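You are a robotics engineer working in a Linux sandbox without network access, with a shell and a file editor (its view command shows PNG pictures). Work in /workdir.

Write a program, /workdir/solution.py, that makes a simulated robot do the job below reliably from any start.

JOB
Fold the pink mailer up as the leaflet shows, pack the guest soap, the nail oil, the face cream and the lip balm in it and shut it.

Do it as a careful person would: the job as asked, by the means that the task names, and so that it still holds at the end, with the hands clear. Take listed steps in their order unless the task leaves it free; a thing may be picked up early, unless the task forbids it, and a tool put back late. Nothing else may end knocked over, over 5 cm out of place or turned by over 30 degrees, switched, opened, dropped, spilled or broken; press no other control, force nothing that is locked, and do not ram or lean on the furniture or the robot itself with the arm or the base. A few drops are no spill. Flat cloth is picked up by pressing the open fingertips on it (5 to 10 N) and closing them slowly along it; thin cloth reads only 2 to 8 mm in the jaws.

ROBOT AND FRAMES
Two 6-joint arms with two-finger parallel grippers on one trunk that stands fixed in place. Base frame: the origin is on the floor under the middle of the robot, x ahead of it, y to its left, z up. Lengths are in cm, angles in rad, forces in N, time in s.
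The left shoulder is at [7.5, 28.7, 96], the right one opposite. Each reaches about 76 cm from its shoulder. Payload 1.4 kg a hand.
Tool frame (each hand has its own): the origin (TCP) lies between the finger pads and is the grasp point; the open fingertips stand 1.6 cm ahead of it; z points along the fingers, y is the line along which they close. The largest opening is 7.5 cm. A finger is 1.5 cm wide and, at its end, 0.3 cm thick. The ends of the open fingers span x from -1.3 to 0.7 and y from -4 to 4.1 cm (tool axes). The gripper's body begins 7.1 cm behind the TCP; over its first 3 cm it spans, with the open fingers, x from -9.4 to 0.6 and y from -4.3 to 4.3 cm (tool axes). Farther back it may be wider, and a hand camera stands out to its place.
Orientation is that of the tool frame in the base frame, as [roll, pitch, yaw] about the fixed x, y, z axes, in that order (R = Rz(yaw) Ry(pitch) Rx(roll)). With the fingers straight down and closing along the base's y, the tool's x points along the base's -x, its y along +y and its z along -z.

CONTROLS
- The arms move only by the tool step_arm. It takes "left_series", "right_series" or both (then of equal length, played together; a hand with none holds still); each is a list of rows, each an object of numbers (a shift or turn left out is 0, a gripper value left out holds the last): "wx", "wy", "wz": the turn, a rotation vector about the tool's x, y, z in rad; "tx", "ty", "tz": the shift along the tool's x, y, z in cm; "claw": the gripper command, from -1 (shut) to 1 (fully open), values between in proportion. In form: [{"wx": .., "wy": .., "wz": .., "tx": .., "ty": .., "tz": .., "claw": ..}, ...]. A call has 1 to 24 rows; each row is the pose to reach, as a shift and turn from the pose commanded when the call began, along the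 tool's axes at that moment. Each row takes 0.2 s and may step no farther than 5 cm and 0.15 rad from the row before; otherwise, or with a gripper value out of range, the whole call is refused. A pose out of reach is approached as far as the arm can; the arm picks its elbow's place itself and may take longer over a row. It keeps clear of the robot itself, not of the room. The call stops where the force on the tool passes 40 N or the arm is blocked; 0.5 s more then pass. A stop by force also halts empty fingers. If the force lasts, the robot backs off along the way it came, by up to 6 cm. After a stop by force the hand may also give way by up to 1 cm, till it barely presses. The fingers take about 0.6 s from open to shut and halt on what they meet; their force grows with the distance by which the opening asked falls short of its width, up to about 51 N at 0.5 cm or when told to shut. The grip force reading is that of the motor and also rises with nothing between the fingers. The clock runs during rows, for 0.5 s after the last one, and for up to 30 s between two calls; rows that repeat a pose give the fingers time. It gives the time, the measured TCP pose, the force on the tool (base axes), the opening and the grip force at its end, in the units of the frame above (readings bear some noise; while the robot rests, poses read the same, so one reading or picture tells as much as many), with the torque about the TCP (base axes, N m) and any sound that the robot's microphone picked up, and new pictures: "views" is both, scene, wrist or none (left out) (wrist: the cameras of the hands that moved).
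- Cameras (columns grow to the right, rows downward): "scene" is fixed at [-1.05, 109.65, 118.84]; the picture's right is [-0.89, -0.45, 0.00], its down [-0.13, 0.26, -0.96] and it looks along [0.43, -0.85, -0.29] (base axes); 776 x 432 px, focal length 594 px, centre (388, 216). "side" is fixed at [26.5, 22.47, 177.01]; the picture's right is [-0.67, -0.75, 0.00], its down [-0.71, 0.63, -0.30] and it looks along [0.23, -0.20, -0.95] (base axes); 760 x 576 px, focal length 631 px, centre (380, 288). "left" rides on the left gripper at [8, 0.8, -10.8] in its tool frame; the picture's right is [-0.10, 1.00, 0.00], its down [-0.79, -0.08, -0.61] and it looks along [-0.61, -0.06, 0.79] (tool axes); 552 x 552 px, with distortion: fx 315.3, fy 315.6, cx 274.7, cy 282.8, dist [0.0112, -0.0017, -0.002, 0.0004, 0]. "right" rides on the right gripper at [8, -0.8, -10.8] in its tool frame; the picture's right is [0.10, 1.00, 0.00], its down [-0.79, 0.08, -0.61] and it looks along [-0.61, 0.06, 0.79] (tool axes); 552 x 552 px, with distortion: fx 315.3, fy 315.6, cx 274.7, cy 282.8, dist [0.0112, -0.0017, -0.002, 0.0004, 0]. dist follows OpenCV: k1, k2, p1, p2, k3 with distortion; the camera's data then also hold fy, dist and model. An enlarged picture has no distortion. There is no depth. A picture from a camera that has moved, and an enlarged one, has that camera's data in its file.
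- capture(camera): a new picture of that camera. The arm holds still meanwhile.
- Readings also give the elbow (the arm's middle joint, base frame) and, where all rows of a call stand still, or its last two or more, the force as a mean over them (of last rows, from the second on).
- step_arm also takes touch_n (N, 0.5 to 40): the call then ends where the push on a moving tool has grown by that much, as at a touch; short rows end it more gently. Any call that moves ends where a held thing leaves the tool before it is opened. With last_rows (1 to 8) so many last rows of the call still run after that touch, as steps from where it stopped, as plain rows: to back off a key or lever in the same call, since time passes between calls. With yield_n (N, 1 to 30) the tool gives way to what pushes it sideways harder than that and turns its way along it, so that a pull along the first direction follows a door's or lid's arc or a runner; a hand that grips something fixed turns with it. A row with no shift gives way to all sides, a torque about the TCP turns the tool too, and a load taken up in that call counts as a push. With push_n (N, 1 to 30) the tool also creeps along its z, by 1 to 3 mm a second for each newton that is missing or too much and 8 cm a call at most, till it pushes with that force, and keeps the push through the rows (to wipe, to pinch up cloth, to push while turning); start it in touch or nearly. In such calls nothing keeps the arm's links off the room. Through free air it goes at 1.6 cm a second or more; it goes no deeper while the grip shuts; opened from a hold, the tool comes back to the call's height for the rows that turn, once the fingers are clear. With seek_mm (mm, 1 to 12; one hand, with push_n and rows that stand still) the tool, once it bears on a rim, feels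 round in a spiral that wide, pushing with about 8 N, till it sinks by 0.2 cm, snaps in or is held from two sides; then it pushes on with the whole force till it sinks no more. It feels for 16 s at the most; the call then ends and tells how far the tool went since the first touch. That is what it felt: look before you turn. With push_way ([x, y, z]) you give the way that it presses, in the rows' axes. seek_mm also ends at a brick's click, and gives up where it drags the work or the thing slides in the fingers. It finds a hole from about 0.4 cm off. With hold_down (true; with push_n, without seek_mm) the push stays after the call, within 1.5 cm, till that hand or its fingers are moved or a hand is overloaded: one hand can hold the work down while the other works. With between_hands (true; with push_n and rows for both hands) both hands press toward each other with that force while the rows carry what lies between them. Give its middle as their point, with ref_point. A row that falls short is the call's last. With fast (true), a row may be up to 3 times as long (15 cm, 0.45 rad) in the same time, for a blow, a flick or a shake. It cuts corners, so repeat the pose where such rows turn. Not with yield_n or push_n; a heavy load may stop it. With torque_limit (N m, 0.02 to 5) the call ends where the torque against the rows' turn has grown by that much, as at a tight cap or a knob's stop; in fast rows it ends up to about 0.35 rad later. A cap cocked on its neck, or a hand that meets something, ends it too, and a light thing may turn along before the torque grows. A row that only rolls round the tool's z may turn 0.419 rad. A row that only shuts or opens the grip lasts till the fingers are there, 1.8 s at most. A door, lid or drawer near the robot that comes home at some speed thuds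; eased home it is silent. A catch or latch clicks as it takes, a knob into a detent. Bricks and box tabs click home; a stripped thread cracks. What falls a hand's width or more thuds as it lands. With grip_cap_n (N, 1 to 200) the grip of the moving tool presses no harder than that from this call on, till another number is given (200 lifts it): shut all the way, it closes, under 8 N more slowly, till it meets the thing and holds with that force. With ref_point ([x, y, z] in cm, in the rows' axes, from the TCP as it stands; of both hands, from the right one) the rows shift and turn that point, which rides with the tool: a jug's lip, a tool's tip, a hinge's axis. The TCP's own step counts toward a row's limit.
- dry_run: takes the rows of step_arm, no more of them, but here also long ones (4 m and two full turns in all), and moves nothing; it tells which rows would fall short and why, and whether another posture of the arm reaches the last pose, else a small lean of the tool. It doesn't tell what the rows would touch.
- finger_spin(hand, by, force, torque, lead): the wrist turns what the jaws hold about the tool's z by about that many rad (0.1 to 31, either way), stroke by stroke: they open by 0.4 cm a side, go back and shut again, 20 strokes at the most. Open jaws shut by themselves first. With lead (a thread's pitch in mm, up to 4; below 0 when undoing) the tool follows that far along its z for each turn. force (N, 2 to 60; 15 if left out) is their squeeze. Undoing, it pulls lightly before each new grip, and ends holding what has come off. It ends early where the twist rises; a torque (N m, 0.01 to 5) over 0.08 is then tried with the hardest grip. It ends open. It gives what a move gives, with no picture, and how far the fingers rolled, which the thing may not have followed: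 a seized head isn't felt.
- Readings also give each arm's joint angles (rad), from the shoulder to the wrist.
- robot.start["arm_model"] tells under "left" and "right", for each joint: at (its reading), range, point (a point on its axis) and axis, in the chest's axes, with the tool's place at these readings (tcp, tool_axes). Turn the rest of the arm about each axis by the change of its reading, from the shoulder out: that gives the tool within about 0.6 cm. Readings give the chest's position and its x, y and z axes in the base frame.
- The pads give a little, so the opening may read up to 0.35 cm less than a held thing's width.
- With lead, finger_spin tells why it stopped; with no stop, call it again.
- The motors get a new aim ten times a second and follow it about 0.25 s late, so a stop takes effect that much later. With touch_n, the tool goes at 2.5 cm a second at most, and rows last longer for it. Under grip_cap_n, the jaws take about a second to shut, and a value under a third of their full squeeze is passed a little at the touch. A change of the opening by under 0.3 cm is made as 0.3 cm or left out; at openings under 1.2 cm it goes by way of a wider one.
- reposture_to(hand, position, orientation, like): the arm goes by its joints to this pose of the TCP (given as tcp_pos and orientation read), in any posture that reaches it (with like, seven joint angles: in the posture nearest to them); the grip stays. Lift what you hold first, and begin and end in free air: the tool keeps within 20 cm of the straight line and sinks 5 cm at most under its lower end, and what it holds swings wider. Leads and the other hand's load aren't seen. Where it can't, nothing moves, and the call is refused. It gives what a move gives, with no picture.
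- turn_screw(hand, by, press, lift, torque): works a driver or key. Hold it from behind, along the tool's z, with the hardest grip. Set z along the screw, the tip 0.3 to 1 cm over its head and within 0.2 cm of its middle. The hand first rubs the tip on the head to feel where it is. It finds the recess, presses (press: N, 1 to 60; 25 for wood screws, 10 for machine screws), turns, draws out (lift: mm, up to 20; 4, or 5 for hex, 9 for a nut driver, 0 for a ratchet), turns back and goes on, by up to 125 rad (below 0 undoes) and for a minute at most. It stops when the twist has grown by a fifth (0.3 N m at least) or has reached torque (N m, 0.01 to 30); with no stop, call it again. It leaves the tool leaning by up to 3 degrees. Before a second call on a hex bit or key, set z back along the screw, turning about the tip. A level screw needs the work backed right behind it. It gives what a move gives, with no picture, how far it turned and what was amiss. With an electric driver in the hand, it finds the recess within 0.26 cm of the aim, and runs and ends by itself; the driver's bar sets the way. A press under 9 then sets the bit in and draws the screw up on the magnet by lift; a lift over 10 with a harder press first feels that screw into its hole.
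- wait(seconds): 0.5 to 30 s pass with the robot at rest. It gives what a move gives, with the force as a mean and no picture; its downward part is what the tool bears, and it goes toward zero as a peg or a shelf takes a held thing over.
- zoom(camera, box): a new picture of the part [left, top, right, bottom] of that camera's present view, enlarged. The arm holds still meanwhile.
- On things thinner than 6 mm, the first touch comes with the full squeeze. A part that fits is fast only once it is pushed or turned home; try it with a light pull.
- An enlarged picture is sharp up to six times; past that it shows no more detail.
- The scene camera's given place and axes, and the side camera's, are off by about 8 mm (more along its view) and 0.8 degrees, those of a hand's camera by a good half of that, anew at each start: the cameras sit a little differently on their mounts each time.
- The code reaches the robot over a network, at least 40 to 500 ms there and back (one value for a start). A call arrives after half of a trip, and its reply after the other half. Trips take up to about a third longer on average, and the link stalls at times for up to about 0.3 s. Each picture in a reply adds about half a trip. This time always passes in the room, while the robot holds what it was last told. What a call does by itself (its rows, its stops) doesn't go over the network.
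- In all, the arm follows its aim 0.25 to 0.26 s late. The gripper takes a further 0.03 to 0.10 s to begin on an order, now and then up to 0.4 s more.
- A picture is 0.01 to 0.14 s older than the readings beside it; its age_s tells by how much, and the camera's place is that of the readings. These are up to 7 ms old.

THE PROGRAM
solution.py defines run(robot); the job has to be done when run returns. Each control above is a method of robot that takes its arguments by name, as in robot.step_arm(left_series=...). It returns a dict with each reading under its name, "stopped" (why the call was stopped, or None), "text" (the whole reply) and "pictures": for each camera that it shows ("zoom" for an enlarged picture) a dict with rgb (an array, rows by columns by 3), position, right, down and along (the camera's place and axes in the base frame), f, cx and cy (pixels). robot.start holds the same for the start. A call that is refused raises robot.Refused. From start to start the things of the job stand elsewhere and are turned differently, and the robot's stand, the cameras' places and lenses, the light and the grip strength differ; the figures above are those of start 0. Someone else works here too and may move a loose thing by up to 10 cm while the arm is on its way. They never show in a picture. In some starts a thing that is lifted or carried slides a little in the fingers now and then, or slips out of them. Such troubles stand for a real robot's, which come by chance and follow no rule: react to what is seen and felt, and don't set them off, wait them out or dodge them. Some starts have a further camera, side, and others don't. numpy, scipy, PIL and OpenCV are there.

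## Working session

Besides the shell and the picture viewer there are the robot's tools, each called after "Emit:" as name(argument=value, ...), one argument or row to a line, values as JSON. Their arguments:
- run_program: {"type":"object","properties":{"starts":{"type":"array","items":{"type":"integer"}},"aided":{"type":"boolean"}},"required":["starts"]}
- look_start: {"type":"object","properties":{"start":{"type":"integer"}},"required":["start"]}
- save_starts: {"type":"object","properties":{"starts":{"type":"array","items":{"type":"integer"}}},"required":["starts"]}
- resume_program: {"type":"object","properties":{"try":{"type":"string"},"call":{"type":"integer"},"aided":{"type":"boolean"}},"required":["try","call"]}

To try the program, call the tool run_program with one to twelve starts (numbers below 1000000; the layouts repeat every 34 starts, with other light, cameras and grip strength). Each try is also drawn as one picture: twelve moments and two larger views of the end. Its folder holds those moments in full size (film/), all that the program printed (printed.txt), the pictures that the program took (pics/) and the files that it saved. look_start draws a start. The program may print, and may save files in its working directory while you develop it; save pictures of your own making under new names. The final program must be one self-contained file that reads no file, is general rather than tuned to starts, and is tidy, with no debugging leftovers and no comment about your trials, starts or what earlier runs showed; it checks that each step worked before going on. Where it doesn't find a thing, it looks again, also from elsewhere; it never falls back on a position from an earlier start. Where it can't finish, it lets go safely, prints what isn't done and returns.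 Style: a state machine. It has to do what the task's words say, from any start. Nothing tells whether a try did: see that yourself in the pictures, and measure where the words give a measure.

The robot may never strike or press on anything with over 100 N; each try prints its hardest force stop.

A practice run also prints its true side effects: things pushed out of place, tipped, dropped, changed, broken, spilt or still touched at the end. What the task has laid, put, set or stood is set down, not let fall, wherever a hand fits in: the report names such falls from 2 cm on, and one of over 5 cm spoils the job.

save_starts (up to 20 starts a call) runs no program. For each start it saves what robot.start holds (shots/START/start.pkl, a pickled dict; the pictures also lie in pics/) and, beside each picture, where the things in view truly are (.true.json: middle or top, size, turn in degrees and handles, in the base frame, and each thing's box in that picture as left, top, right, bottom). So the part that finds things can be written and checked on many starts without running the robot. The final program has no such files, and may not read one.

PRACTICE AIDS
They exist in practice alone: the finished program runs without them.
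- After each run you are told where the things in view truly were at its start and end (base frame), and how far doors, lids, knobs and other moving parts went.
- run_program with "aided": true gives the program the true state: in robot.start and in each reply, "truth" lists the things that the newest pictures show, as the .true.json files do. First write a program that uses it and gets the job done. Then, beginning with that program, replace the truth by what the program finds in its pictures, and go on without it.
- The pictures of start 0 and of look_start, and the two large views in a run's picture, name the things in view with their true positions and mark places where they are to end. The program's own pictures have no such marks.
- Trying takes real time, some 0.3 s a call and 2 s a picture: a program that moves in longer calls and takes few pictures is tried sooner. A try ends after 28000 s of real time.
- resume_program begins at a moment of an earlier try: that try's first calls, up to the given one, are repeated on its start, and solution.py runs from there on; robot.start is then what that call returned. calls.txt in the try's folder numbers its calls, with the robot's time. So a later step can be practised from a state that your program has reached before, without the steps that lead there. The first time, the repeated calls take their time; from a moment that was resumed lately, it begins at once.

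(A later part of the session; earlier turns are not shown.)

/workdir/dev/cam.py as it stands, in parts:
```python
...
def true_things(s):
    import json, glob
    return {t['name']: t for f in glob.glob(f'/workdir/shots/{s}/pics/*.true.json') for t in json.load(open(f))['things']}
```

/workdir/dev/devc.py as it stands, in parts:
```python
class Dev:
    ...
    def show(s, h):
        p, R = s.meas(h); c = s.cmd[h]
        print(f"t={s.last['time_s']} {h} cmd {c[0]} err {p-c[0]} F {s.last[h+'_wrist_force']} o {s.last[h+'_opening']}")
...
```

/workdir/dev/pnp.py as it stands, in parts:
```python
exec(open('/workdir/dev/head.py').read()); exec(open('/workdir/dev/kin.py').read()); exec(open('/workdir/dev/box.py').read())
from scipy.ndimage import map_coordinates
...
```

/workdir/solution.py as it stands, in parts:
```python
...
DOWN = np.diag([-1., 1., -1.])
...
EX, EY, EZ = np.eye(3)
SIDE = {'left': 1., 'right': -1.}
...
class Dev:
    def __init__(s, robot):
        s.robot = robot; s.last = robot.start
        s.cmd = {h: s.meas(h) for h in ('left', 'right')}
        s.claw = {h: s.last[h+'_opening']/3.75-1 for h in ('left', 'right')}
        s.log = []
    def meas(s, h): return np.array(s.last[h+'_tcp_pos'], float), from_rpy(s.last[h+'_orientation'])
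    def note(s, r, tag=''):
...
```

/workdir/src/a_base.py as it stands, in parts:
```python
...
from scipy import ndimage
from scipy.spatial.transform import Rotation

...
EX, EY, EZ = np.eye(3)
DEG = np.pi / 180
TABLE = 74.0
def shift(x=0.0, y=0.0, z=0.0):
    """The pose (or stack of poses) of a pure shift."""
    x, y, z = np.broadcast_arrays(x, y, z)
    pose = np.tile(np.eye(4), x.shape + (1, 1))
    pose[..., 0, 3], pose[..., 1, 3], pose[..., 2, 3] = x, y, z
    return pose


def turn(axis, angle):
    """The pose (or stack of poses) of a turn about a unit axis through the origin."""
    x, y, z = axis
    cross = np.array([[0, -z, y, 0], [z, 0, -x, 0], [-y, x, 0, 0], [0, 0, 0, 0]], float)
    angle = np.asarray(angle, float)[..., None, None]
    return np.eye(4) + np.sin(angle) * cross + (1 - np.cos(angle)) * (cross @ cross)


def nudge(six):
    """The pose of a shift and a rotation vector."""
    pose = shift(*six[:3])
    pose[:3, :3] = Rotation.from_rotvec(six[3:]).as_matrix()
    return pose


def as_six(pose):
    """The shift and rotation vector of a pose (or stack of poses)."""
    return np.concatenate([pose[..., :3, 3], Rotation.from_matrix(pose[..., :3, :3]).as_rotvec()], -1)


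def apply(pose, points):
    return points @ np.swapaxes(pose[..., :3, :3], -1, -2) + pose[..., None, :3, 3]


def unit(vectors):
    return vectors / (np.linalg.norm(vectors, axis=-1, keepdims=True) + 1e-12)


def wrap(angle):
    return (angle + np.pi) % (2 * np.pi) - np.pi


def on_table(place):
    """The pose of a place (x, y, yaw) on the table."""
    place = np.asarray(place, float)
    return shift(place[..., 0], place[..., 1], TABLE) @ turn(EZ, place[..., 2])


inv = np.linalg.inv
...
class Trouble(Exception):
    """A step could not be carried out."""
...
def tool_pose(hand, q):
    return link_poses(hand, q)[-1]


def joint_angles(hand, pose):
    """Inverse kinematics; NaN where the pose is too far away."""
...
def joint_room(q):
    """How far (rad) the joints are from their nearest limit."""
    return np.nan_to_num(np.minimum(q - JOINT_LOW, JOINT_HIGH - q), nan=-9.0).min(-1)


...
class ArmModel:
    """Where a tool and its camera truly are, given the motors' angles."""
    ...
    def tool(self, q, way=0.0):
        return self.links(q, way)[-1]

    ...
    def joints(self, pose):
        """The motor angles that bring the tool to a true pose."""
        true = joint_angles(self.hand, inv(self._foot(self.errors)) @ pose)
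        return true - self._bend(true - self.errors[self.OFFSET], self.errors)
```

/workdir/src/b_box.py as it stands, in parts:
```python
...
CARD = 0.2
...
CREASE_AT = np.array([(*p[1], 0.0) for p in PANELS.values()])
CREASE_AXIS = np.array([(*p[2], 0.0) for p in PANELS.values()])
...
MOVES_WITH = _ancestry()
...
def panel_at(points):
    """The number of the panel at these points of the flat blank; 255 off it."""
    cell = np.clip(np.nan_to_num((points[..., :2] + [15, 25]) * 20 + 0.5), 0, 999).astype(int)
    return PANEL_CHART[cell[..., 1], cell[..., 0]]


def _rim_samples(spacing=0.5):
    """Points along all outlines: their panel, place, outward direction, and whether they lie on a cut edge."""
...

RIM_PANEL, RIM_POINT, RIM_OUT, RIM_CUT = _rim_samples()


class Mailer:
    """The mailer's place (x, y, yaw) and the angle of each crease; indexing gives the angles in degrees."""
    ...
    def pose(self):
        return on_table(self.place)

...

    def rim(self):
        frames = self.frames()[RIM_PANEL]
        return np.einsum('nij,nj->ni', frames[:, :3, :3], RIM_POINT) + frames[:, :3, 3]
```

```bash
cd /workdir; sed -i 's/^from scipy.spatial.transform import Rotation/from scipy.spatial import cKDTree\nfrom scipy.spatial.transform import Rotation/' src/a_base.py
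python3 - <<'EOF'
s=open('/workdir/src/b_box.py').read()
s=s.replace('''RIM_PANEL, RIM_POINT, RIM_OUT, RIM_CUT = _rim_samples()
''','''def _face_samples():
    points = np.array([(u, v, 0.0) for u in np.arange(-11.3, 28) for v in np.arange(-21.0, 22)])
    panel = panel_at(points)
    return np.r_[panel[panel != 255], RIM_PANEL[RIM_CUT]], np.r_[points[panel != 255], RIM_POINT[RIM_CUT]]


RIM_PANEL, RIM_POINT, RIM_OUT, RIM_CUT = _rim_samples()
FACE_PANEL, FACE_POINT = _face_samples()
''')
s=s[:s.index('    def rim(self):')]+'''    def points(self):
        """Points all over the card."""
        return apply(self.frames()[FACE_PANEL], FACE_POINT[:, None])[:, 0]
'''
open('/workdir/src/b_box.py','w').write(s)
EOF
cat > src/c_vision.py <<'EOF'


# ---------------------------------------------------------------- seeing

def disc(radius):
    return cv2.getStructuringElement(cv2.MORPH_ELLIPSE, (2 * radius + 1, 2 * radius + 1))


def grown(mask, radius):
    return cv2.dilate(mask.astype(np.uint8), disc(radius)) > 0


def opened(mask, radius):
    return cv2.morphologyEx(mask.astype(np.uint8), cv2.MORPH_OPEN, disc(radius)) > 0


def sample(image, pixels, outside=0.0):
    """Reads an image between its pixels."""
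    return ndimage.map_coordinates(image, [pixels[..., 1], pixels[..., 0]], np.float32, order=1, cval=outside)


def tints(rgb):
    """Red against green, blue against green, and brightness."""
    smooth = cv2.GaussianBlur(rgb.astype(np.float32), (0, 0), 1.0) + 2
    return np.log(smooth[..., 0] / smooth[..., 1]), np.log(smooth[..., 2] / smooth[..., 1]), smooth.mean(2)


class WhiteBalance:
    """Takes a camera's colour cast from the grey table, which fills most of its pictures."""

    def __init__(self):
        self.counts = np.zeros((30, 50))

    def correct(self, rgb):
        red, blue, light = tints(rgb)
        lit = (light > 90) & (light < 235)
        self.counts += np.histogram2d(red[lit], blue[lit], self.counts.shape, [[-0.17, 0.13], [-0.25, 0.25]])[0]
        i, j = np.unravel_index(cv2.GaussianBlur(self.counts, (0, 0), 1.5).argmax(), self.counts.shape)
        return rgb * np.exp([0.165 - 0.01 * i, 0, 0.245 - 0.01 * j]).astype(np.float32)


class View:
    """A hand camera's picture, without distortion and colour cast, and the camera's true pose."""

    def __init__(self, picture, balance, hand, q, way, pose, other_arm):
        self.hand, self.q, self.way, self.pose = hand, q, way, pose
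        self.focal = picture['f']
        self.centre = np.array([picture['cx'], picture['cy']]) - 0.5
        lens = np.array([[self.focal, 0, self.centre[0]], [0, picture.get('fy', self.focal), self.centre[1]], [0, 0, 1]])
        plain = lens.copy()
        plain[1, 1] = self.focal
        rgb = cv2.undistort(np.ascontiguousarray(picture['rgb']), lens, np.array(picture.get('dist', np.zeros(5))), None, plain)
        self.rgb = balance.correct(rgb)
        red, blue, light = tints(self.rgb)
        self.pink = (red > 0.12) & (blue > -0.1) & (blue < 0.75 * red) & (light > 30)
        hidden = (opened((light < 80) & ~self.pink, 4) | (rgb.max(2) == 0)).astype(np.uint8)
        middles, radii = other_arm
        for pixel, depth, radius in zip(*self.project(middles), radii):
            if depth > 3:
                cv2.circle(hidden, tuple(int(c) for c in pixel), int(self.focal * radius / depth), 1, -1)
        self.hidden = grown((hidden > 0) & ~self.pink, 3)

    def project(self, points):
        local = (points - self.pose[:3, 3]) @ self.pose[:3, :3]
        return local[..., :2] / np.maximum(local[..., 2:], 0.01) * self.focal + self.centre, local[..., 2]

    def on_level(self, pixels, height):
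        """Where the rays through these pixels meet a level plane."""
        rays = np.c_[(pixels - self.centre) / self.focal, np.ones(len(pixels))] @ self.pose[:3, :3].T
        return self.pose[:3, 3] + rays * (height - self.pose[2, 3]) / np.minimum(rays[:, 2:], -1e-3)

    def from_above(self, image, outside=0.0):
        """The image laid on the table's grid."""
        return sample(image, self.project(GRID)[0], outside)


GRID = np.stack(np.meshgrid(np.arange(0.0, 105), np.arange(-70.0, 85), [TABLE], indexing='ij'), -1)[:, :, 0]


def find_flat_blank(views):
    """The place of the flat blank that fits the pink in the views best, and the share of it that is seen."""
    pink = sum(view.from_above(view.pink) for view in views)
    seen = sum(1 - view.from_above(view.hidden, 1.0) for view in views)
    evidence = np.pad((2 * pink - seen) / np.maximum(seen, 1), 29).astype(np.float32)
    patch = np.stack(np.meshgrid(np.arange(-29.0, 30), np.arange(-29.0, 30), [0.0], indexing='ij'), -1)[:, :, 0]
    best = (-1.0, None)
    for yaw in np.arange(-180, 180, 3) * DEG:
        shape = (panel_at(patch @ turn(EZ, yaw)[:3, :3]) != 255).astype(np.float32)
        score = cv2.matchTemplate(evidence, shape, cv2.TM_CCORR) / shape.sum()
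        cell = np.unravel_index(score.argmax(), score.shape)
        if score[cell] > best[0]:
            best = (score[cell], np.array([*GRID[cell][:2], yaw]))
    return best[1], best[0]


def card_hits(frames, eye, points):
    """For each panel, at which fraction of the way from the eye to each point the ray meets it; inf if not."""
    back = inv(frames)
    start, end = apply(back, eye[None]), apply(back, points)
    fraction = start[..., 2] / (start[..., 2] - end[..., 2] + 1e-9)
    meets = panel_at(start + fraction[..., None] * (end - start)) == np.arange(len(frames))[:, None]
    return np.where(meets & (fraction > 0), fraction, np.inf)


class Edges:
    """The points of the mailer's edges that a view should show."""

    def __init__(self, mailer, view):
        self.frames = mailer.frames()
        eye = view.pose[:3, 3]
        frames = self.frames[RIM_PANEL]
        point = apply(frames, RIM_POINT[:, None])[:, 0]
        outward, normal = np.einsum('nij,nj->ni', frames[:, :3, :3], RIM_OUT), frames[:, :3, 2]
        across = unit(np.cross(point - eye, np.cross(normal, outward)))
        across *= np.sign((across * outward).sum(1))[:, None]
        point = point + CARD / 2 * np.sign((across * normal).sum(1))[:, None] * normal
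        pixel, depth = view.project(point)
        shown = (depth > 3) & (sample(view.hidden, pixel, 1.0) < 0.01)
        point, across, pixel, depth, panel, cut = (a[shown] for a in (point, across, pixel, depth, RIM_PANEL, RIM_CUT))
        reach = np.linalg.norm(point - eye, axis=1)
        inside = card_hits(self.frames, eye, point - 0.12 * across)
        inside[panel, np.arange(len(panel))] = np.inf
        beside = card_hits(self.frames, eye, point + across * (4.5 * depth / self.focal_of(view))[:, None]).min(0)
        outline = np.isinf(beside)
        shown = ((inside.min(0) - 1) * reach > -0.3) & (outline | ((beside - 1) * reach > 1.0))
        self.point, self.across, self.pixel, self.panel, self.outline = (
            a[shown] for a in (point, across, pixel, panel, outline))
        step = (view.project(self.point + 0.01 * self.across)[0] - self.pixel) / 0.01
        self.scale, self.normal = np.linalg.norm(step, axis=1), unit(step)

    @staticmethod
    def focal_of(view):
        return view.focal

    def profiles(self, image, offsets, outside=0.0):
        return sample(image, self.pixel[:, None] + offsets[:, None] * self.normal[:, None], outside)

    def search(self, view, reach):
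        """How many pixels outward each edge truly lies, and which of them were found."""
        rows = np.arange(len(self.pixel))
        if reach > 4:
            offsets = np.arange(-reach - 4.0, reach + 5)
            pink = self.profiles(view.pink, offsets)
            bare = 1 - pink - 3 * self.profiles(view.hidden, offsets, 1.0)
            n = len(offsets)
            step = sum(pink[:, 4 - k:n - 4 - k] + bare[:, 4 + k:n - 4 + k] for k in range(1, 5)) / 8
            best = (step - 0.15 * np.abs(offsets[4:-4]) / reach).argmax(1)
            return offsets[4:-4][best], self.outline & (step[rows, best] > 0.8)
        offsets = np.arange(-reach - 2, reach + 2.01, 0.25)
        red, green, blue = (ndimage.gaussian_filter1d(self.profiles(view.rgb[..., k], offsets), 2.5) for k in range(3))
        red, green, blue = (c[:, :-8] - c[:, 8:] for c in (red, green, blue))
        step = np.where(self.outline[:, None], np.hypot(red - green, blue - green), np.abs(red + green + blue) / 3)
        weight = np.maximum(step - 0.7 * step.max(1, keepdims=True), 1e-9)
        found = (weight * offsets[4:-4]).sum(1) / weight.sum(1)
        return found, (step.max(1) > 8) & (np.abs(found) < reach)

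    def slopes(self, mailer, view):
        """How the edges move in the picture with the mailer's place, its creases and the camera's pose."""
        pull = self.across * self.scale[:, None]
        moment = np.cross(self.point, pull)
        axes = np.einsum('nij,nj->ni', self.frames[:, :3, :3], CREASE_AXIS)
        pivots = apply(self.frames, CREASE_AT[:, None])[:, 0]
        by_crease = (moment @ axes.T - pull @ np.cross(axes, pivots).T) * MOVES_WITH[self.panel]
        by_place = np.c_[pull[:, :2], np.cross(self.point - mailer.pose[:3, 3], pull)[:, 2]]
        by_camera = -np.c_[pull @ view.pose[:3, :3], np.cross(self.point - view.pose[:3, 3], pull) @ view.pose[:3, :3]]
        return np.c_[by_place, by_crease], by_camera


def locate_camera(mailer, view):
    """The camera's pose in the frame of a mailer of known shape and its information matrix, or None."""
    for reach in (40, 30, 20, 14, 8, 5, 3, 3, 3):
        edges = Edges(mailer, view)
        miss, found = edges.search(view, reach)
        if found.sum() < 50:
            return None
        miss, slopes = miss[found], edges.slopes(mailer, view)[1][found]
        noise = reach / 3 if reach > 4 else 0.5
        damping = np.diag([1, 1, 1, 100, 100, 100]) * (1 if reach > 10 else 0.01)
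        change = np.zeros(6)
        for _ in range(4):
            weighted = slopes.T / (noise**2 + (miss - slopes @ change)**2)
            information = weighted @ slopes
            change = np.linalg.solve(information + damping, weighted @ miss)
        view.pose = view.pose @ nudge(change)
    if (np.abs(miss - slopes @ change) < 0.8).sum() < 0.7 * len(found):
        return None
    return inv(mailer.pose) @ view.pose, information
EOF
cat > /tmp/t.py <<'EOF'
import pickle,time,sys
for f in 'a_base b_box c_vision'.split(): exec(open(f'src/{f}.py').read())
sys.path.insert(0,'dev'); from cam import true_things
np.set_printoptions(precision=2,suppress=True,linewidth=200)
for s in range(23):
    st=pickle.load(open(f'shots/{s}/start.pkl','rb')); p=st['pictures']['left']
    T=shift(*p['position']); T[:3,:3]=Rotation.from_matrix(np.array([p['right'],p['down'],p['along']]).T).as_matrix()
    t=time.time()
    v=View(p,WhiteBalance(),'left',None,None,T,(np.zeros((0,3)),[]))
    pl,sc=find_flat_blank([v]); m=true_things(s)['pink mailer']
    r=locate_camera(Mailer(pl),v); e=Edges(Mailer(pl),v); d,f=e.search(v,3)
    print(s,pl[:2]-m['centre'][:2],round(wrap(pl[2]-(m['yaw']+90)*DEG)/DEG),round(sc,2),r is not None,len(f),f.sum(),np.median(np.abs(d)).round(2),round(time.time()-t,2))
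EOF
python3 /tmp/t.py
```

```text
0 [-0.8 -0.2] -4 0.82 True 270 260 0.15 0.16
1 [-1.2  1. ] 2 0.86 True 241 240 0.13 0.12
2 [-1.3 -0.3] -3 0.74 True 225 224 0.13 0.1
3 [ 0.8 -0.2] 1 0.77 True 231 221 0.19 0.12
4 [ 1.8 -2.6] -1 0.93 True 280 277 0.16 0.13
5 [-0.5 -1.6] 1 0.78 True 290 285 0.2 0.14
6 [ 2.8 -0.3] 1 0.74 True 218 215 0.15 0.13
7 [ 1.7 -3.2] 1 0.78 True 230 228 0.12 0.13
8 [0.3 0.8] -2 0.87 True 286 279 0.14 0.14
9 [-1.1 -1.5] -2 0.89 True 263 259 0.17 0.14
10 [-1.2  0.9] 3 0.69 True 149 144 0.16 0.12
11 [-1.3  1.5] 1 0.6 True 183 176 0.18 0.12
12 [-1.7 -1.5] -1 0.72 True 276 261 0.15 0.13
13 [1.  0.6] 1 0.55 True 164 164 0.14 0.12
14 [-2.2  2.4] -2 0.79 True 257 255 0.2 0.1
15 [ 0.6 -0.7] 2 0.93 True 274 271 0.16 0.1
16 [ 2.5 -0.6] -4 0.89 True 253 252 0.16 0.11
17 [-2.2  3.2] -3 0.77 True 167 163 0.11 0.1
18 [1.4 0.3] 0 0.85 True 184 184 0.15 0.11
19 [-3.1 -1.3] 5 0.9 True 200 199 0.18 0.12
20 [-1.2 -0.1] -1 0.9 True 263 257 0.14 0.13
21 [ 2.2 -0.7] 1 0.8 True 239 235 0.12 0.14
22 [-0.2 -0.9] 3 0.89 True 228 224 0.15 0.12
```

```bash
cd /workdir; python3 - <<'EOF'
s=open('/workdir/src/c_vision.py').read()
s=s.replace("self.focal_of(view)","view.focal").replace('''    @staticmethod
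    def focal_of(view):
        return view.focal

''','')
s+='''

class Calibration:
    """Fits the errors of both arms to views of the flat blank, which may lie elsewhere from view to view."""

    def __init__(self, models):
        self.models = models
        self.views, self.poses, self.weights, self.spots = [], [], [], []
        self.places = []

    def add(self, view, moved=False):
        """Takes in a view; tells whether it showed the blank well enough."""
        place, share = find_flat_blank([view])
        located = locate_camera(Mailer(place), view) if share > 0.3 else None
        if located is None:
            view.pose = self.models[view.hand].camera(view.q, view.way)
            return False
        scatter = 9 * inv(located[1]) + np.diag([0.03] * 3 + [0.1 * DEG] * 3)**2
        self.views.append(view)
        self.poses.append(located[0])
        self.weights.append(inv(np.linalg.cholesky(scatter)))
        self.spots.append(self.spots[-1] + moved if self.spots else 0)
        best = self._fit(np.array(self.spots))
        if best[0] > 60 + 12 * len(self.views):
            order = np.arange(len(self.spots))
            splits = [self._fit(self.spots + (order >= k)) for k in order[1:] if self.spots[k] == self.spots[k - 1]]
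            best = min([best] + [fit for fit in splits if fit[0] < 0.6 * best[0]], key=lambda fit: fit[0])
        self.misfit, self.spots, self.places, errors = best
        for model, found in zip(self.models.values(), errors):
            model.errors = found
        for seen in self.views:
            seen.pose = self.models[seen.hand].camera(seen.q, seen.way)
        return True

    def count(self, hand):
        return sum(view.hand == hand for view in self.views)

    def _fit(self, spots):
        poses, weights = np.array(self.poses), np.array(self.weights)
        q, way = np.array([v.q for v in self.views]), np.array([v.way for v in self.views])
        own = [np.array([v.hand == hand for v in self.views]) for hand in self.models]

        def unpack(x):
            return ArmModel.USUAL + ArmModel.SPREAD * x[:72].reshape(2, 36), x[72:].reshape(-1, 3)

        def cameras(errors):
            result = np.zeros_like(poses)
            for model, rows, guess in zip(self.models.values(), own, errors):
                result[rows] = model.camera(q[rows], way[rows], guess)
            return result

        def misses(x):
            errors, places = unpack(x)
            six = as_six(inv(on_table(places)[spots] @ poses) @ cameras(errors))
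            return np.r_[np.einsum('nij,nj->ni', weights, six).ravel(), x[:72]]

        blanks = cameras([ArmModel.USUAL] * 2) @ inv(poses)
        firsts = blanks[np.searchsorted(spots, np.arange(spots[-1] + 1))]
        x = np.r_[np.zeros(72), np.c_[firsts[:, :2, 3], np.arctan2(firsts[:, 1, 0], firsts[:, 0, 0])].ravel()]
        for _ in range(3):
            miss = misses(x)
            slopes = np.array([misses(x + step) - miss for step in 1e-5 * np.eye(len(x))]).T / 1e-5
            x = x - np.linalg.lstsq(slopes, miss, rcond=None)[0]
        errors, places = unpack(x)
        return (misses(x)**2).sum(), [int(spot) for spot in spots], places, errors
'''
open('/workdir/src/c_vision.py','w').write(s)
EOF
cat > src/d_room.py <<'EOF'


# ---------------------------------------------------------------- keeping clear

def _hand_balls():
    """Balls that cover a hand: x, y, z and radius in the tool frame, and the finger (-1, 0, 1) that carries each."""
    finger = ((0.15, 0.15, (0.45, -0.45)), (1.0, 0.25, (0.35, -1.1)), (2.0, 0.35, (0.25, -0.75, -1.75)),
              (3.0, 0.52, (0.1, -1.1, -2.3)), (4.0, 0.75, (-0.15, -1.5, -2.95)), (5.5, 1.1, (-0.5, -2.5, -4.5)),
              (7.0, 1.4, (-0.8, -3.2, -5.6, -8.0)))
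    balls = [(x, side * radius, TIP - back, radius, side) for back, radius, xs in finger for x in xs for side in (-1, 1)]
    balls += [(x, y, -8.3, 1.7, 0) for x in (-1, -4.4, -7.8) for y in (-2.9, 0, 2.9)]
    balls += [(-4.4, 0, -12, 3.4, 0), (-4.4, 0, -16.6, 4.0, 0), (8.7, 0, -11.7, 2.0, 0), (5.5, 0, -11.5, 1.2, 0),
              (2.5, 0, -11.5, 1.2, 0)]
    return np.array(balls)


HAND_BALLS = _hand_balls()
BALL_RADII = np.r_[HAND_BALLS[:, 3], 4, 3.5, 3.5, 3.5, 4, 5]
FINGER_ENDS = np.r_[HAND_BALLS[:, 2] > TIP - 1.5, np.zeros(6, bool)]
FINGERS = np.r_[HAND_BALLS[:, 2] > TIP - 4.5, np.zeros(6, bool)]


def arm_balls(model, q, opening):
    """The middles of the balls that cover a hand and its forearm."""
    links = model.links(q)
    local = HAND_BALLS[:, :3] + np.asarray(opening, float)[..., None, None] / 2 * HAND_BALLS[:, 4:] * EY
    forearm = np.array([(24.5, 0, 6), (19, 0, 6), (14, 0, 6), (9, 0, 6), (4, 0, 4), (0, 0, 0)])
    return np.concatenate([apply(links[5], local), apply(links[2], forearm)], -2)


def gap_between(balls, others):
    """The smallest gap between two arms, for each step of a path."""
    distance = np.linalg.norm(balls[..., :, None, :] - others[..., None, :, :], axis=-1)
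    return (distance - BALL_RADII[:, None] - BALL_RADII).min((-1, -2))


def grid_cells(points):
    cell = np.clip(np.round(np.nan_to_num(points[..., :2]) - GRID[0, 0, :2]), 0, np.array(GRID.shape[:2]) - 1).astype(int)
    return cell[..., 0], cell[..., 1]


class Room:
    """What stands on and around the table, as heights over its grid."""

    def __init__(self):
        self.free = np.zeros(GRID.shape[:2], bool)
        self.set_heights(np.where(GRID[..., 0] > 64, 30.0, 3.5))

    def set_heights(self, heights):
        self.heights = np.where(GRID[..., 0] < 13, 16.0, heights).astype(np.float32)
        self.near = np.array([cv2.dilate(self.heights, disc(radius)) for radius in range(1, 8)])

    def gaps(self, balls):
        """How far each ball is above what lies under it."""
        return balls[..., 2] - BALL_RADII - TABLE - self.near[(np.ceil(BALL_RADII).astype(int), *grid_cells(balls))]
EOF
cat > src/e_rig.py <<'EOF'


# ---------------------------------------------------------------- moving

class Arm:
    """One arm's model and what it was last told."""

    def __init__(self, hand, start):
        self.hand = hand
        self.read(start)
        picture = start['pictures'][hand]
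        camera = shift(*picture['position'])
        camera[:3, :3] = Rotation.from_matrix(np.array([picture[k] for k in ('right', 'down', 'along')]).T).as_matrix()
        self.model = ArmModel(hand, inv(tool_pose(hand, self.q)) @ camera)
        self.balance = WhiteBalance()
        self.lags = [np.array([0.25, 0.84, 0.49, 0.55, 0.46, 0.44]) * DEG]
        self.opening = self.jaws
        self.forget_aim()

    def read(self, reply):
        pose = shift(*reply[f'{self.hand}_tcp_pos'])
        pose[:3, :3] = Rotation.from_euler('xyz', reply[f'{self.hand}_orientation']).as_matrix()
        self.q = joint_angles(self.hand, pose)
        if np.isnan(self.q).any():
            self.q = np.delete(reply[f'{self.hand}_joint angles'], 2)
        self.jaws = reply[f'{self.hand}_opening']

    def forget_aim(self):
        self.aim, self.told, self.way = self.q, self.q, np.zeros(6)

    @property
    def pose(self):
        return self.model.tool(self.q, self.way)

    @property
    def aimed_pose(self):
        return self.model.tool(self.aim)

    def balls(self):
        return arm_balls(self.model, self.q, self.jaws)

    def orders(self, path):
        """The angles to ask for along a path: each joint is led by as much as its friction holds it back."""
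        lead = np.median(self.lags, 0) - self.model.errors[ArmModel.BACKLASH]
        orders = []
        for q in path:
            self.way = np.where(np.abs(q - self.aim) > 2e-4, np.sign(q - self.aim), self.way)
            self.aim = q
            orders.append(np.clip(q + lead * self.way, JOINT_LOW + 0.01, JOINT_HIGH - 0.01))
        return np.array(orders)


def strides(poses):
    """The shift and the turn from each pose to the next."""
    six = as_six(inv(poses[:-1]) @ poses[1:])
    return np.linalg.norm(six[:, :3], axis=1), np.linalg.norm(six[:, 3:], axis=1)


def subdivided(rows, counts):
    """The rows after the first, with each step cut into so many equal ones."""
    return np.concatenate([np.linspace(a, b, int(n) + 1)[1:] for a, b, n in zip(rows[:-1], rows[1:], counts)])


class Rig:
    """Moves the arms along true poses and takes views."""

    def __init__(self, robot):
        self.robot = robot
        self.arms = {hand: Arm(hand, robot.start) for hand in SIDE}
        self.room = Room()
        self.random = np.random.default_rng(0)
        self.reply = robot.start

    def note(self, reply):
        self.reply = reply
        for arm in self.arms.values():
            arm.read(reply)

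    def view(self, hand, picture=None):
        arm = self.arms[hand]
        picture = picture or self.robot.capture(camera=hand)['pictures'][hand]
        return View(picture, arm.balance, hand, arm.q, arm.way, arm.model.camera(arm.q, arm.way),
                    (self.arms[OTHER[hand]].balls(), BALL_RADII + 0.5))

    def wait(self, seconds):
        self.note(self.robot.wait(seconds=float(seconds)))

    def play(self, paths):
        """Runs paths of rows (six joint angles and the opening), one for each hand that moves."""
        length = max(len(path) for path in paths.values())
        orders, counts = {}, np.ones(length)
        for hand, path in paths.items():
            arm = self.arms[hand]
            path = np.asarray(path)[np.minimum(np.arange(length), len(path) - 1)]
            if joint_room(path[:, :6]).min() < -0.03:
                raise Trouble(f'the {hand} arm cannot reach')
            orders[hand] = np.r_[[[*arm.told, arm.opening]], np.c_[arm.orders(path[:, :6]), path[:, 6]]]
            far, turned = strides(tool_pose(hand, orders[hand][:, :6]))
            counts = np.maximum(counts, np.ceil(np.maximum(far / 4.6, turned / 0.14)))
        orders = {hand: subdivided(rows, counts) for hand, rows in orders.items()}
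        for first in range(0, int(counts.sum()), 24):
            series = {}
            for hand, rows in orders.items():
                arm, rows = self.arms[hand], rows[first:first + 24]
                steps = as_six(inv(tool_pose(hand, arm.told)) @ tool_pose(hand, rows[:, :6]))
                claws = np.clip(2 * rows[:, 6] / WIDE - 1, -1, 1)
                series[f'{hand}_series'] = [dict(zip(('tx', 'ty', 'tz', 'wx', 'wy', 'wz', 'claw'), map(float, row)))
                                            for row in np.c_[steps, claws]]
                arm.told, arm.opening = rows[-1, :6], rows[-1, 6]
            self.note(self.robot.step_arm(**series))
            if self.reply['stopped']:
                for hand in orders:
                    self.arms[hand].forget_aim()
                raise Trouble(f'a move was stopped: {self.reply["stopped"]}')

    def clearance(self, hand, q, opening, card=None):
        """For each posture, the smallest gap to the room, the other arm and the card."""
        balls = arm_balls(self.arms[hand].model, q, opening)
        gap = np.minimum(self.room.gaps(balls).min(-1), gap_between(balls, self.arms[OTHER[hand]].balls()) - 1.5)
        if card is not None:
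            gap = np.minimum(gap, (card.query(balls, distance_upper_bound=12)[0] - BALL_RADII).min(-1))
        return gap

    def route(self, hand, goal, opening, mailer=None, margin=1.5):
        """A path of joint angles through free air to the goal."""
        arm = self.arms[hand]
        card = None if mailer is None else cKDTree(mailer.points())
        ends = np.array([arm.aim, goal])
        end_poses, end_gaps = arm.model.tool(ends), self.clearance(hand, ends, opening, card)
        best, shortest = None, np.inf
        for attempt in range(1500):
            stops = ends
            if attempt:
                size = min(0.3 + attempt / 60, 1.6)
                moves = size * (self.random.normal(0, 6, (2, 3)) + [-5, 3 * SIDE[hand], 8])
                vias = arm.model.joints(shift(*moves.T) @ end_poses)
                vias = vias + self.random.uniform(0, 0.4) * (vias[::-1] - vias) * self.random.integers(0, 2, (2, 1))
                if np.isnan(vias).any():
                    continue
                stops = np.r_[ends[:1], np.clip(vias, JOINT_LOW + 0.06, JOINT_HIGH - 0.06), ends[1:]]
            fine = np.r_[stops[:1], subdivided(stops, [12] * (len(stops) - 1))]
            far, turned = strides(tool_pose(hand, fine))
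            time = np.r_[0, np.cumsum(np.maximum(far / 3.0, turned / 0.11) + 1e-6)]
            if time[-1] < shortest:
                ticks = np.linspace(0, time[-1], 2 * int(np.ceil(time[-1])) + 1)
                path = np.array([np.interp(ticks, time, column) for column in fine.T]).T
                needed = np.minimum(margin, np.minimum(end_gaps[0] + 0.3 * ticks, end_gaps[1] + 0.3 * ticks[::-1]) - 0.3)
                if (self.clearance(hand, path, opening, card) >= needed).all():
                    best, shortest, found_at = path[2::2], time[-1], attempt if best is None else found_at
            if best is not None and (attempt == 0 or attempt > found_at + 25):
                return best
        if best is None:
            raise Trouble(f'the {hand} arm finds no free way')
        return best

    def travel(self, hand, goal, opening=None, mailer=None, margin=1.5):
        opening = self.arms[hand].opening if opening is None else opening
        path = self.route(hand, goal, opening, mailer, margin)
        path = np.r_[path, path[-1:]]
        self.play({hand: np.c_[path, np.full(len(path), opening)]})

    def viewpoints(self, hand, target, distances, mailer=None, margin=4.0, count=1500):
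        """Free postures from which the hand's camera sees the target over the fingers."""
        model = self.arms[hand].model
        bearing = np.arctan2(target[1] - 30 * SIDE[hand], target[0] - 6)
        pitch, lean, roll = self.random.uniform([-60, -40, -100], [25, 40, 100], (count, 3)).T * DEG
        tools = turn(EZ, bearing) @ turn(EY, pitch) @ turn(EX, lean) @ turn(EZ, roll) @ DOWN
        sight = self.random.uniform(*distances, (count, 1)) * unit(np.array([0, -0.25, 1]))
        aimed = apply(tools @ model.camera_mount, sight[:, None])[:, 0]
        q = model.joints(shift(*(target - aimed).T) @ tools)
        q = q[joint_room(q) > 0.08]
        return q[self.clearance(hand, q, WIDE, None if mailer is None else cKDTree(mailer.points())) > margin]
EOF
cat > mk.sh <<'EOF'
#!/bin/bash
cd /workdir; cat src/[a-e]_*.py dev/dbg.py "$@" > solution.py
EOF
cat > dev/dbg.py <<'EOF'

import pickle
np.set_printoptions(precision=2, suppress=True, linewidth=200)
class Spy:
    """counts calls, keeps truth"""
    def __init__(s, robot): s.r=robot; s.start=robot.start; s.n=0; s.truth=robot.start.get('truth'); s.Refused=robot.Refused; s.t=0
    def __getattr__(s, k):
        f=getattr(s.r,k)
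        def g(**kw):
            s.n+=1; r=f(**kw)
            if r.get('pictures'): s.truth=r.get('truth')
            s.t=r.get('time_s',s.t)
            for l in r['text'].split('\n'):
                if any(w in l.lower() for w in ('sound','heard','click','thud','short')): print('   [call',s.n,']',l[:200])
            return r
        return g
_view=Rig.view
def _saving_view(self, hand, picture=None):
    picture = picture or self.robot.capture(camera=hand)['pictures'][hand]
    v=_view(self,hand,picture); p=dict(picture); p['rgb']=cv2.imencode('.png',p['rgb'])[1]
    if not getattr(self.robot,'twin',0) == 1:
        pickle.dump(dict(pic=p,hand=hand,q=v.q,way=v.way,pose=v.pose,other=self.arms[OTHER[hand]].balls(),counts=self.arms[hand].balance.counts,truth=self.robot.truth,jaws=self.arms[hand].jaws),open(f'view{self.robot.n:03d}{hand[0]}.pkl','wb'))
    return v
Rig.view=_saving_view
Spy.twin=0
def true_place(truth):
    T={t['name']:t for t in truth or []}
    if 'pink mailer' not in T: return None
    m=T['pink mailer']; A=[];B=[]
    for n,p in (('front wall',(-5.68,0)),('back wall',(5.68,0)),('right outer wall',(0,-9.33)),('left outer wall',(0,9.33))):
        if 'pink mailer '+n in T: A.append(complex(*p)); B.append(complex(*T['pink mailer '+n]['pivot'][:2]))
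    if len(A)<2: return np.array([*m['centre'][:2],wrap((m['yaw']+90)*DEG)])
    A=np.array(A+[0]);B=np.array(B+[complex(*m['centre'][:2])]); yaw=np.angle(((B-B.mean())*np.conj(A-A.mean())).sum()); c=B.mean()-A.mean()*np.exp(1j*yaw)
    return np.array([c.real,c.imag,yaw])
TN={'front wall':'front','back wall':'back','lid':'lid','tuck flap':'tuck'}
for _s in SIDE: TN.update({f'{_s} front ear':f'{_s} front ear',f'{_s} back ear':f'{_s} back ear',f'{_s} outer wall':f'{_s} outer',f'{_s} wall top':f'{_s} top',f'{_s} inner wall':f'{_s} inner',f'{_s} lid wing':f'{_s} wing'})
def true_angles(truth): return {TN[t['name'][12:]]:t['now'] for t in truth or [] if 'now' in t and t['name'][12:] in TN}
def brief(d): return ' '.join(f"{''.join(w[0] for w in k.split()) if ' ' in k else k}={v:.0f}" for k,v in d.items() if abs(v)>=1)
def pp(p): return 'None' if p is None else f'({p[0]:.2f} {p[1]:.2f} {p[2]/DEG:.1f})'
def zoom(robot, cam, P, size):
    if not hasattr(zoom,'c'): zoom.c={}
    if cam not in zoom.c: zoom.c[cam]=robot.start['pictures'].get(cam) or robot.capture(camera=cam)['pictures'][cam]
    c=zoom.c[cam]; Q=np.array([c['right'],c['down'],c['along']])@(np.array(P)-c['position'])
    x,y=c['f']*Q[0]/Q[2]+c['cx'],c['f']*Q[1]/Q[2]+c['cy']; H,W=c['rgb'].shape[:2]
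    w=c['f']*size/Q[2]/2; hh=w*H/W; x=min(max(x,w),W-w); y=min(max(y,hh),H-hh)
    return robot.zoom(camera=cam,box=[int(x-w),int(y-hh),int(x+w),int(y+hh)])
EOF
cat > dev/f1.py <<'EOF'

def calibrate(rig, cal, hand, count):
    arm=rig.arms[hand]; views=[]
    target=apply(on_table(cal.places[-1]),np.array([[5.,0,0]]))[0]
    for far in (32,38,45,55,70):
        q=rig.viewpoints(hand,target,(far-10,far))
        if len(q)>200: break
    chosen=[arm.aim]
    for k in range(count):
        d=np.linalg.norm((q[:,None]-np.array(chosen))*[1,1,1,1,1,.6],axis=2).min(1); chosen.append(q[d.argmax()])
    chosen=chosen[1:]; print(hand,'far',far,len(q))
    while chosen:
        g=chosen.pop(int(np.argmin([np.abs(c-arm.aim).max() for c in chosen])))
        rig.travel(hand,g,WIDE,margin=3); arm.lags.append((arm.told-arm.q)*arm.way)
        v=rig.view(hand); ok=cal.add(v); views.append(v)
        print(' ',ok,round(cal.misfit),pp(cal.places[-1]),'track',(arm.pose-arm.aimed_pose)[:3,3])
    print(hand,'lags',np.median(arm.lags,0)/DEG,np.std(arm.lags,0)/DEG,'\n z',(arm.model.errors-ArmModel.USUAL)/ArmModel.SPREAD)
    return views
def line(rig,hand,T,opening,step=.5):
    arm=rig.arms[hand]; A=arm.aimed_pose; s=as_six(inv(A)@T); n=int(max(1,np.ceil(np.linalg.norm(s[:3])/step),np.ceil(np.linalg.norm(s[3:])/.05/step)))
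    q=arm.model.joints(np.array([A@nudge(s*k/n) for k in range(1,n+1)])); rig.play({hand:np.c_[q,np.full(n,opening)]})
def run(robot):
    robot=Spy(robot); rig=Rig(robot); cal=Calibration({h:a.model for h,a in rig.arms.items()})
    print('true',pp(true_place(robot.truth)))
    print(cal.add(rig.view('left',robot.start['pictures']['left']))); rig.view('right',robot.start['pictures']['right'])
    home={h:np.array([0,.0,1.5,1.3,np.pi/2,0]) for h in SIDE}
    rig.travel('right',home['right'])
    calibrate(rig,cal,'left',8)
    for t in ((55,-15),(66,18),(48,52),(30,22)):
        t=np.array([*t,TABLE]); q=rig.viewpoints('left',t,(35,60)); c=rig.arms['left'].model.camera(q)[:,:3,3]
        rig.travel('left',q[np.argmax(unit(c-t)[:,2]+c[:,2]/100-.1*np.abs(q-rig.arms['left'].aim).max(1))],margin=3); print('survey',cal.add(rig.view('left')),round(cal.misfit))
    rig.travel('left',home['left']+[-.5,0,0,0,0,0])
    calibrate(rig,cal,'right',9)
    rig.room.set_heights(np.where(GRID[...,0]>64,30.,np.where(GRID[...,1]<0,3.5,0)))
    B=on_table(cal.places[-1])
    for hand in ('right','left'):
        arm=rig.arms[hand]; c=B[:3,3]; b=np.arctan2(c[1]-30*SIDE[hand],c[0]-6)
        for tilt in (20,30,40,50):
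            P=lambda z: shift(c[0],c[1],TABLE+CARD+z)@turn(EZ,b)@turn(EY,-tilt*DEG)@DOWN@shift(-.6,0,-TIP)
            if min(joint_room(arm.model.joints(P(z))) for z in (6,-3))>.05: break
        else: print('no reach'); rig.travel(hand,home[hand]); continue
        rig.travel(hand,arm.model.joints(P(6)),0); line(rig,hand,P(1),0,1); out=[]
        for z in (.5,0,-.5,-1,-2):
            line(rig,hand,P(z),0); out.append((arm.pose-P(0))[:3,3])
        print('touch',hand,tilt,*out); rig.view(hand); line(rig,hand,P(6),0,1)
        if hand=='right': rig.travel(hand,home[hand])
    arm=rig.arms['left']; v0=rig.viewpoints('left',B[:3,3],(28,34))[0]
    P=lambda z,a=0,dx=0: shift(c[0]+dx,c[1],TABLE+CARD+z)@turn(EZ,b+a*DEG)@turn(EY,-(tilt-10)*DEG)@DOWN@shift(-.6,0,-TIP)
    line(rig,'left',P(3),WIDE,1); line(rig,'left',P(-1.2),WIDE); line(rig,'left',P(-1.2,0,-4),WIDE); print((arm.pose-arm.aimed_pose)[:3,3]); line(rig,'left',P(-1.2,20,-4),WIDE,1); line(rig,'left',P(5,20,-4),WIDE)
    rig.travel('left',v0); cal.add(rig.view('left'),True); print('slid',pp(cal.places[-1]-cal.places[-2]),'true',pp(true_place(robot.truth)),'est',pp(cal.places[-1]),robot.t)
    pickle.dump({h:a.model.errors for h,a in rig.arms.items()},open('errors.pkl','wb'))
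EOF
cat > dev/fake.py <<'EOF'
"""kinematic stand-in to catch bugs: flat blank drawn with fillPoly"""
import pickle,sys,os
exec(open('/workdir/solution.py').read())
sys.path.insert(0,'/workdir/dev'); from cam import true_things
class Fake:
    class Refused(Exception): pass
    def __init__(s,n):
        s.start=pickle.load(open(f'/workdir/shots/{n}/start.pkl','rb')); s.a={h:Arm(h,s.start) for h in SIDE}; s.T={h:tool_pose(h,a.q) for h,a in s.a.items()}
        m=true_things(n)['pink mailer']; s.m=Mailer([*m['centre'][:2],(m['yaw']+90)*DEG]); s.t=0
        for h in SIDE: s.start['pictures'][h]=s.capture(h)['pictures'][h]
    def rep(s):
        r=dict(stopped=None,text='',time_s=s.t)
        for h,T in s.T.items(): r.update({h+'_tcp_pos':T[:3,3],h+'_orientation':Rotation.from_matrix(T[:3,:3]).as_euler('xyz'),h+'_opening':7.5})
        return r
    def step_arm(s,**k):
        for h in SIDE:
            if h+'_series' in k: r=k[h+'_series'][-1]; s.T[h]=s.T[h]@nudge([r[c] for c in 'tx ty tz wx wy wz'.split()]); s.t+=.2*len(k[h+'_series'])+.5
        return s.rep()
    def capture(s,camera):
        p=dict(s.start['pictures'][camera]); p['dist']=np.zeros(5); C=s.T[camera]@s.a[camera].model.camera_mount
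        X=np.stack(np.meshgrid(np.arange(552.),np.arange(552.)),-1).reshape(-1,2); d=np.c_[(X+.5-[p['cx'],p['cy']])/[p['f'],p['fy']],np.ones(len(X))]@C[:3,:3].T
        P=C[:3,3]+d*(TABLE+.15-C[2,3])/np.minimum(d[:,2:],-1e-3); k=panel_at(apply(inv(s.m.pose),P))!=255
        p['rgb']=np.where(k[:,None],[195,153,163],[160,160,160]).astype(np.uint8).reshape(552,552,3)
        return dict(s.rep(),pictures={camera:p})
os.makedirs('/tmp/fake',exist_ok=True); os.chdir('/tmp/fake'); Spy.twin=1
run(Fake(int(sys.argv[1])))
EOF
./mk.sh dev/f1.py; time python3 dev/fake.py 20
```

```text
true None
True
left far 32 479
  True 1 (43.05 31.01 -2.2) track [-0.12 -0.05 -0.48]
  True 4 (43.05 31.08 -2.1) track [ 0.02 -0.05  0.09]
  False 4 (43.05 31.08 -2.1) track [ 0. -0.  0.]
  False 4 (43.05 31.08 -2.1) track [ 0. -0. -0.]
  True 8 (43.03 31.03 -2.3) track [0.   0.02 0.01]
  False 8 (43.03 31.03 -2.3) track [-0.  0. -0.]
  False 8 (43.03 31.03 -2.3) track [-0. -0. -0.]
  True 9 (43.09 31.07 -2.2) track [ 0.01 -0.02  0.01]
left lags [-0.  0.  0. -0.  0. -0.] [0.08 0.26 0.15 0.17 0.14 0.14] 
 z [-0.   -0.08 -0.05 -0.    0.   -0.1   0.   -0.32  0.2  -0.64 -0.1   0.    0.   -0.01 -0.   -1.06 -0.39 -0.    1.66 -0.15 -0.04  0.25 -0.41  0.06 -0.    0.   -0.01 -0.12  0.77  0.   -0.07  0.07  0.09
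  0.09  0.04  0.09]
survey False 9
survey True 12
survey True 13
survey True 16
right far 45 264
  False 16 (43.16 31.08 -2.1) track [ 0.15  0.34 -0.41]
  False 16 (43.16 31.08 -2.1) track [-0.04  0.07  0.3 ]
  False 16 (43.16 31.08 -2.1) track [-0. -0. -0.]
  True 16 (43.12 31.17 -2.1) track [ 0. -0.  0.]
  False 16 (43.12 31.17 -2.1) track [-0. -0. -0.]
  True 17 (43.17 31.09 -2.2) track [-0.01  0.    0.  ]
  False 17 (43.17 31.09 -2.2) track [-0. -0. -0.]
  False 17 (43.17 31.09 -2.2) track [0. 0. 0.]
  True 22 (43.13 30.96 -2.1) track [-0.    0.    0.03]
right lags [ 0. -0.  0. -0.  0.  0.] [0.08 0.25 0.15 0.16 0.14 0.13] 
 z [-0.07 -0.04 -0.26 -0.01  0.03 -0.01  0.   -0.43 -0.12  0.01 -0.06  0.    0.   -0.   -0.01 -0.   -0.14  0.    0.16  0.64  0.01 -0.    0.09 -0.02  0.03  0.35 -0.76  1.19  0.9  -0.05 -0.1   0.3  -0.53
  0.03  0.16  0.18]
no reach
touch left 20 [-0.   0.   0.5] [-0.  0. -0.] [-0.   0.  -0.5] [-0.  0. -1.] [-0.  0. -2.]
[-0.  0. -0.]
slid (0.03 -0.01 0.0) true None est (43.15 30.95 -2.1) 101.60000000000001
real	0m8.080s
user	0m10.381s
sys	0m0.468s
```

```bash
cd /workdir; sed 's/^    if (np.abs(miss - slopes @ change) < 0.8).sum()/    print(len(found),found.sum(),edges.outline.sum(),(np.abs(miss - slopes @ change) < 0.8).sum())\n&/' -i solution.py; python3 dev/fake.py 20 | head -24
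```

```text
true None
298 295 298 291
True
left far 32 479
280 247 251 241
  True 1 (43.05 31.01 -2.2) track [-0.12 -0.05 -0.48]
273 234 236 220
  True 4 (43.05 31.08 -2.1) track [ 0.02 -0.05  0.09]
463 270 273 239
  False 4 (43.05 31.08 -2.1) track [ 0. -0.  0.]
335 213 218 202
  False 4 (43.05 31.08 -2.1) track [ 0. -0. -0.]
220 217 220 210
  True 8 (43.03 31.03 -2.3) track [0.   0.02 0.01]
320 210 212 198
  False 8 (43.03 31.03 -2.3) track [-0.  0. -0.]
352 227 229 205
  False 8 (43.03 31.03 -2.3) track [-0. -0. -0.]
272 240 242 228
  True 9 (43.09 31.07 -2.2) track [ 0.01 -0.02  0.01]
left lags [-0.  0.  0. -0.  0. -0.] [0.08 0.26 0.15 0.17 0.14 0.14] 
 z [-0.   -0.08 -0.05 -0.    0.   -0.1   0.   -0.32  0.2  -0.64 -0.1   0.    0.   -0.01 -0.   -1.06 -0.39 -0.    1.66 -0.15 -0.04  0.25 -0.41  0.06 -0.    0.   -0.01 -0.12  0.77  0.   -0.07  0.07  0.09
  0.09  0.04  0.09]
survey False 9
```

```bash
cd /workdir; python3 - <<'EOF'
s=open('/workdir/src/c_vision.py').read()
s=s.replace('''[:, None]).min(0)
        outline = np.isinf(beside)
        shown = ((inside.min(0) - 1) * reach > -0.3) & (outline | ((beside - 1) * reach > 1.0))
''','''[:, None])
        outline, behind = np.isinf(beside.min(0)), self.frames[beside.argmin(0)]
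        stands_out = (np.abs(((point - behind[:, :3, 3]) * behind[:, :3, 2]).sum(1)) > 0.6) & (beside.min(0) > 1)
        shown = ((inside.min(0) - 1) * reach > -0.3) & (outline | stands_out)
''')
open('/workdir/src/c_vision.py','w').write(s)
EOF
./mk.sh dev/f1.py; for s in 20 4 5 12 15 18; do python3 dev/fake.py $s 2>&1| grep -c False;  done; python3 dev/fake.py 5 | tail -5
```

```text
1
0
0
1
1
1
 -0.09 -0.    0.01]
touch right 40 [-0.  -0.   0.5] [-0. -0. -0.] [-0.  -0.  -0.5] [-0. -0. -1.] [-0. -0. -2.]
touch left 20 [-0.   0.   0.5] [-0.  0. -0.] [-0.   0.  -0.5] [-0.  0. -1.] [-0.  0. -2.]
[-0. -0. -0.]
slid (0.00 -0.02 -0.0) true None est (48.45 15.55 -52.0) 115.00000000000004
```

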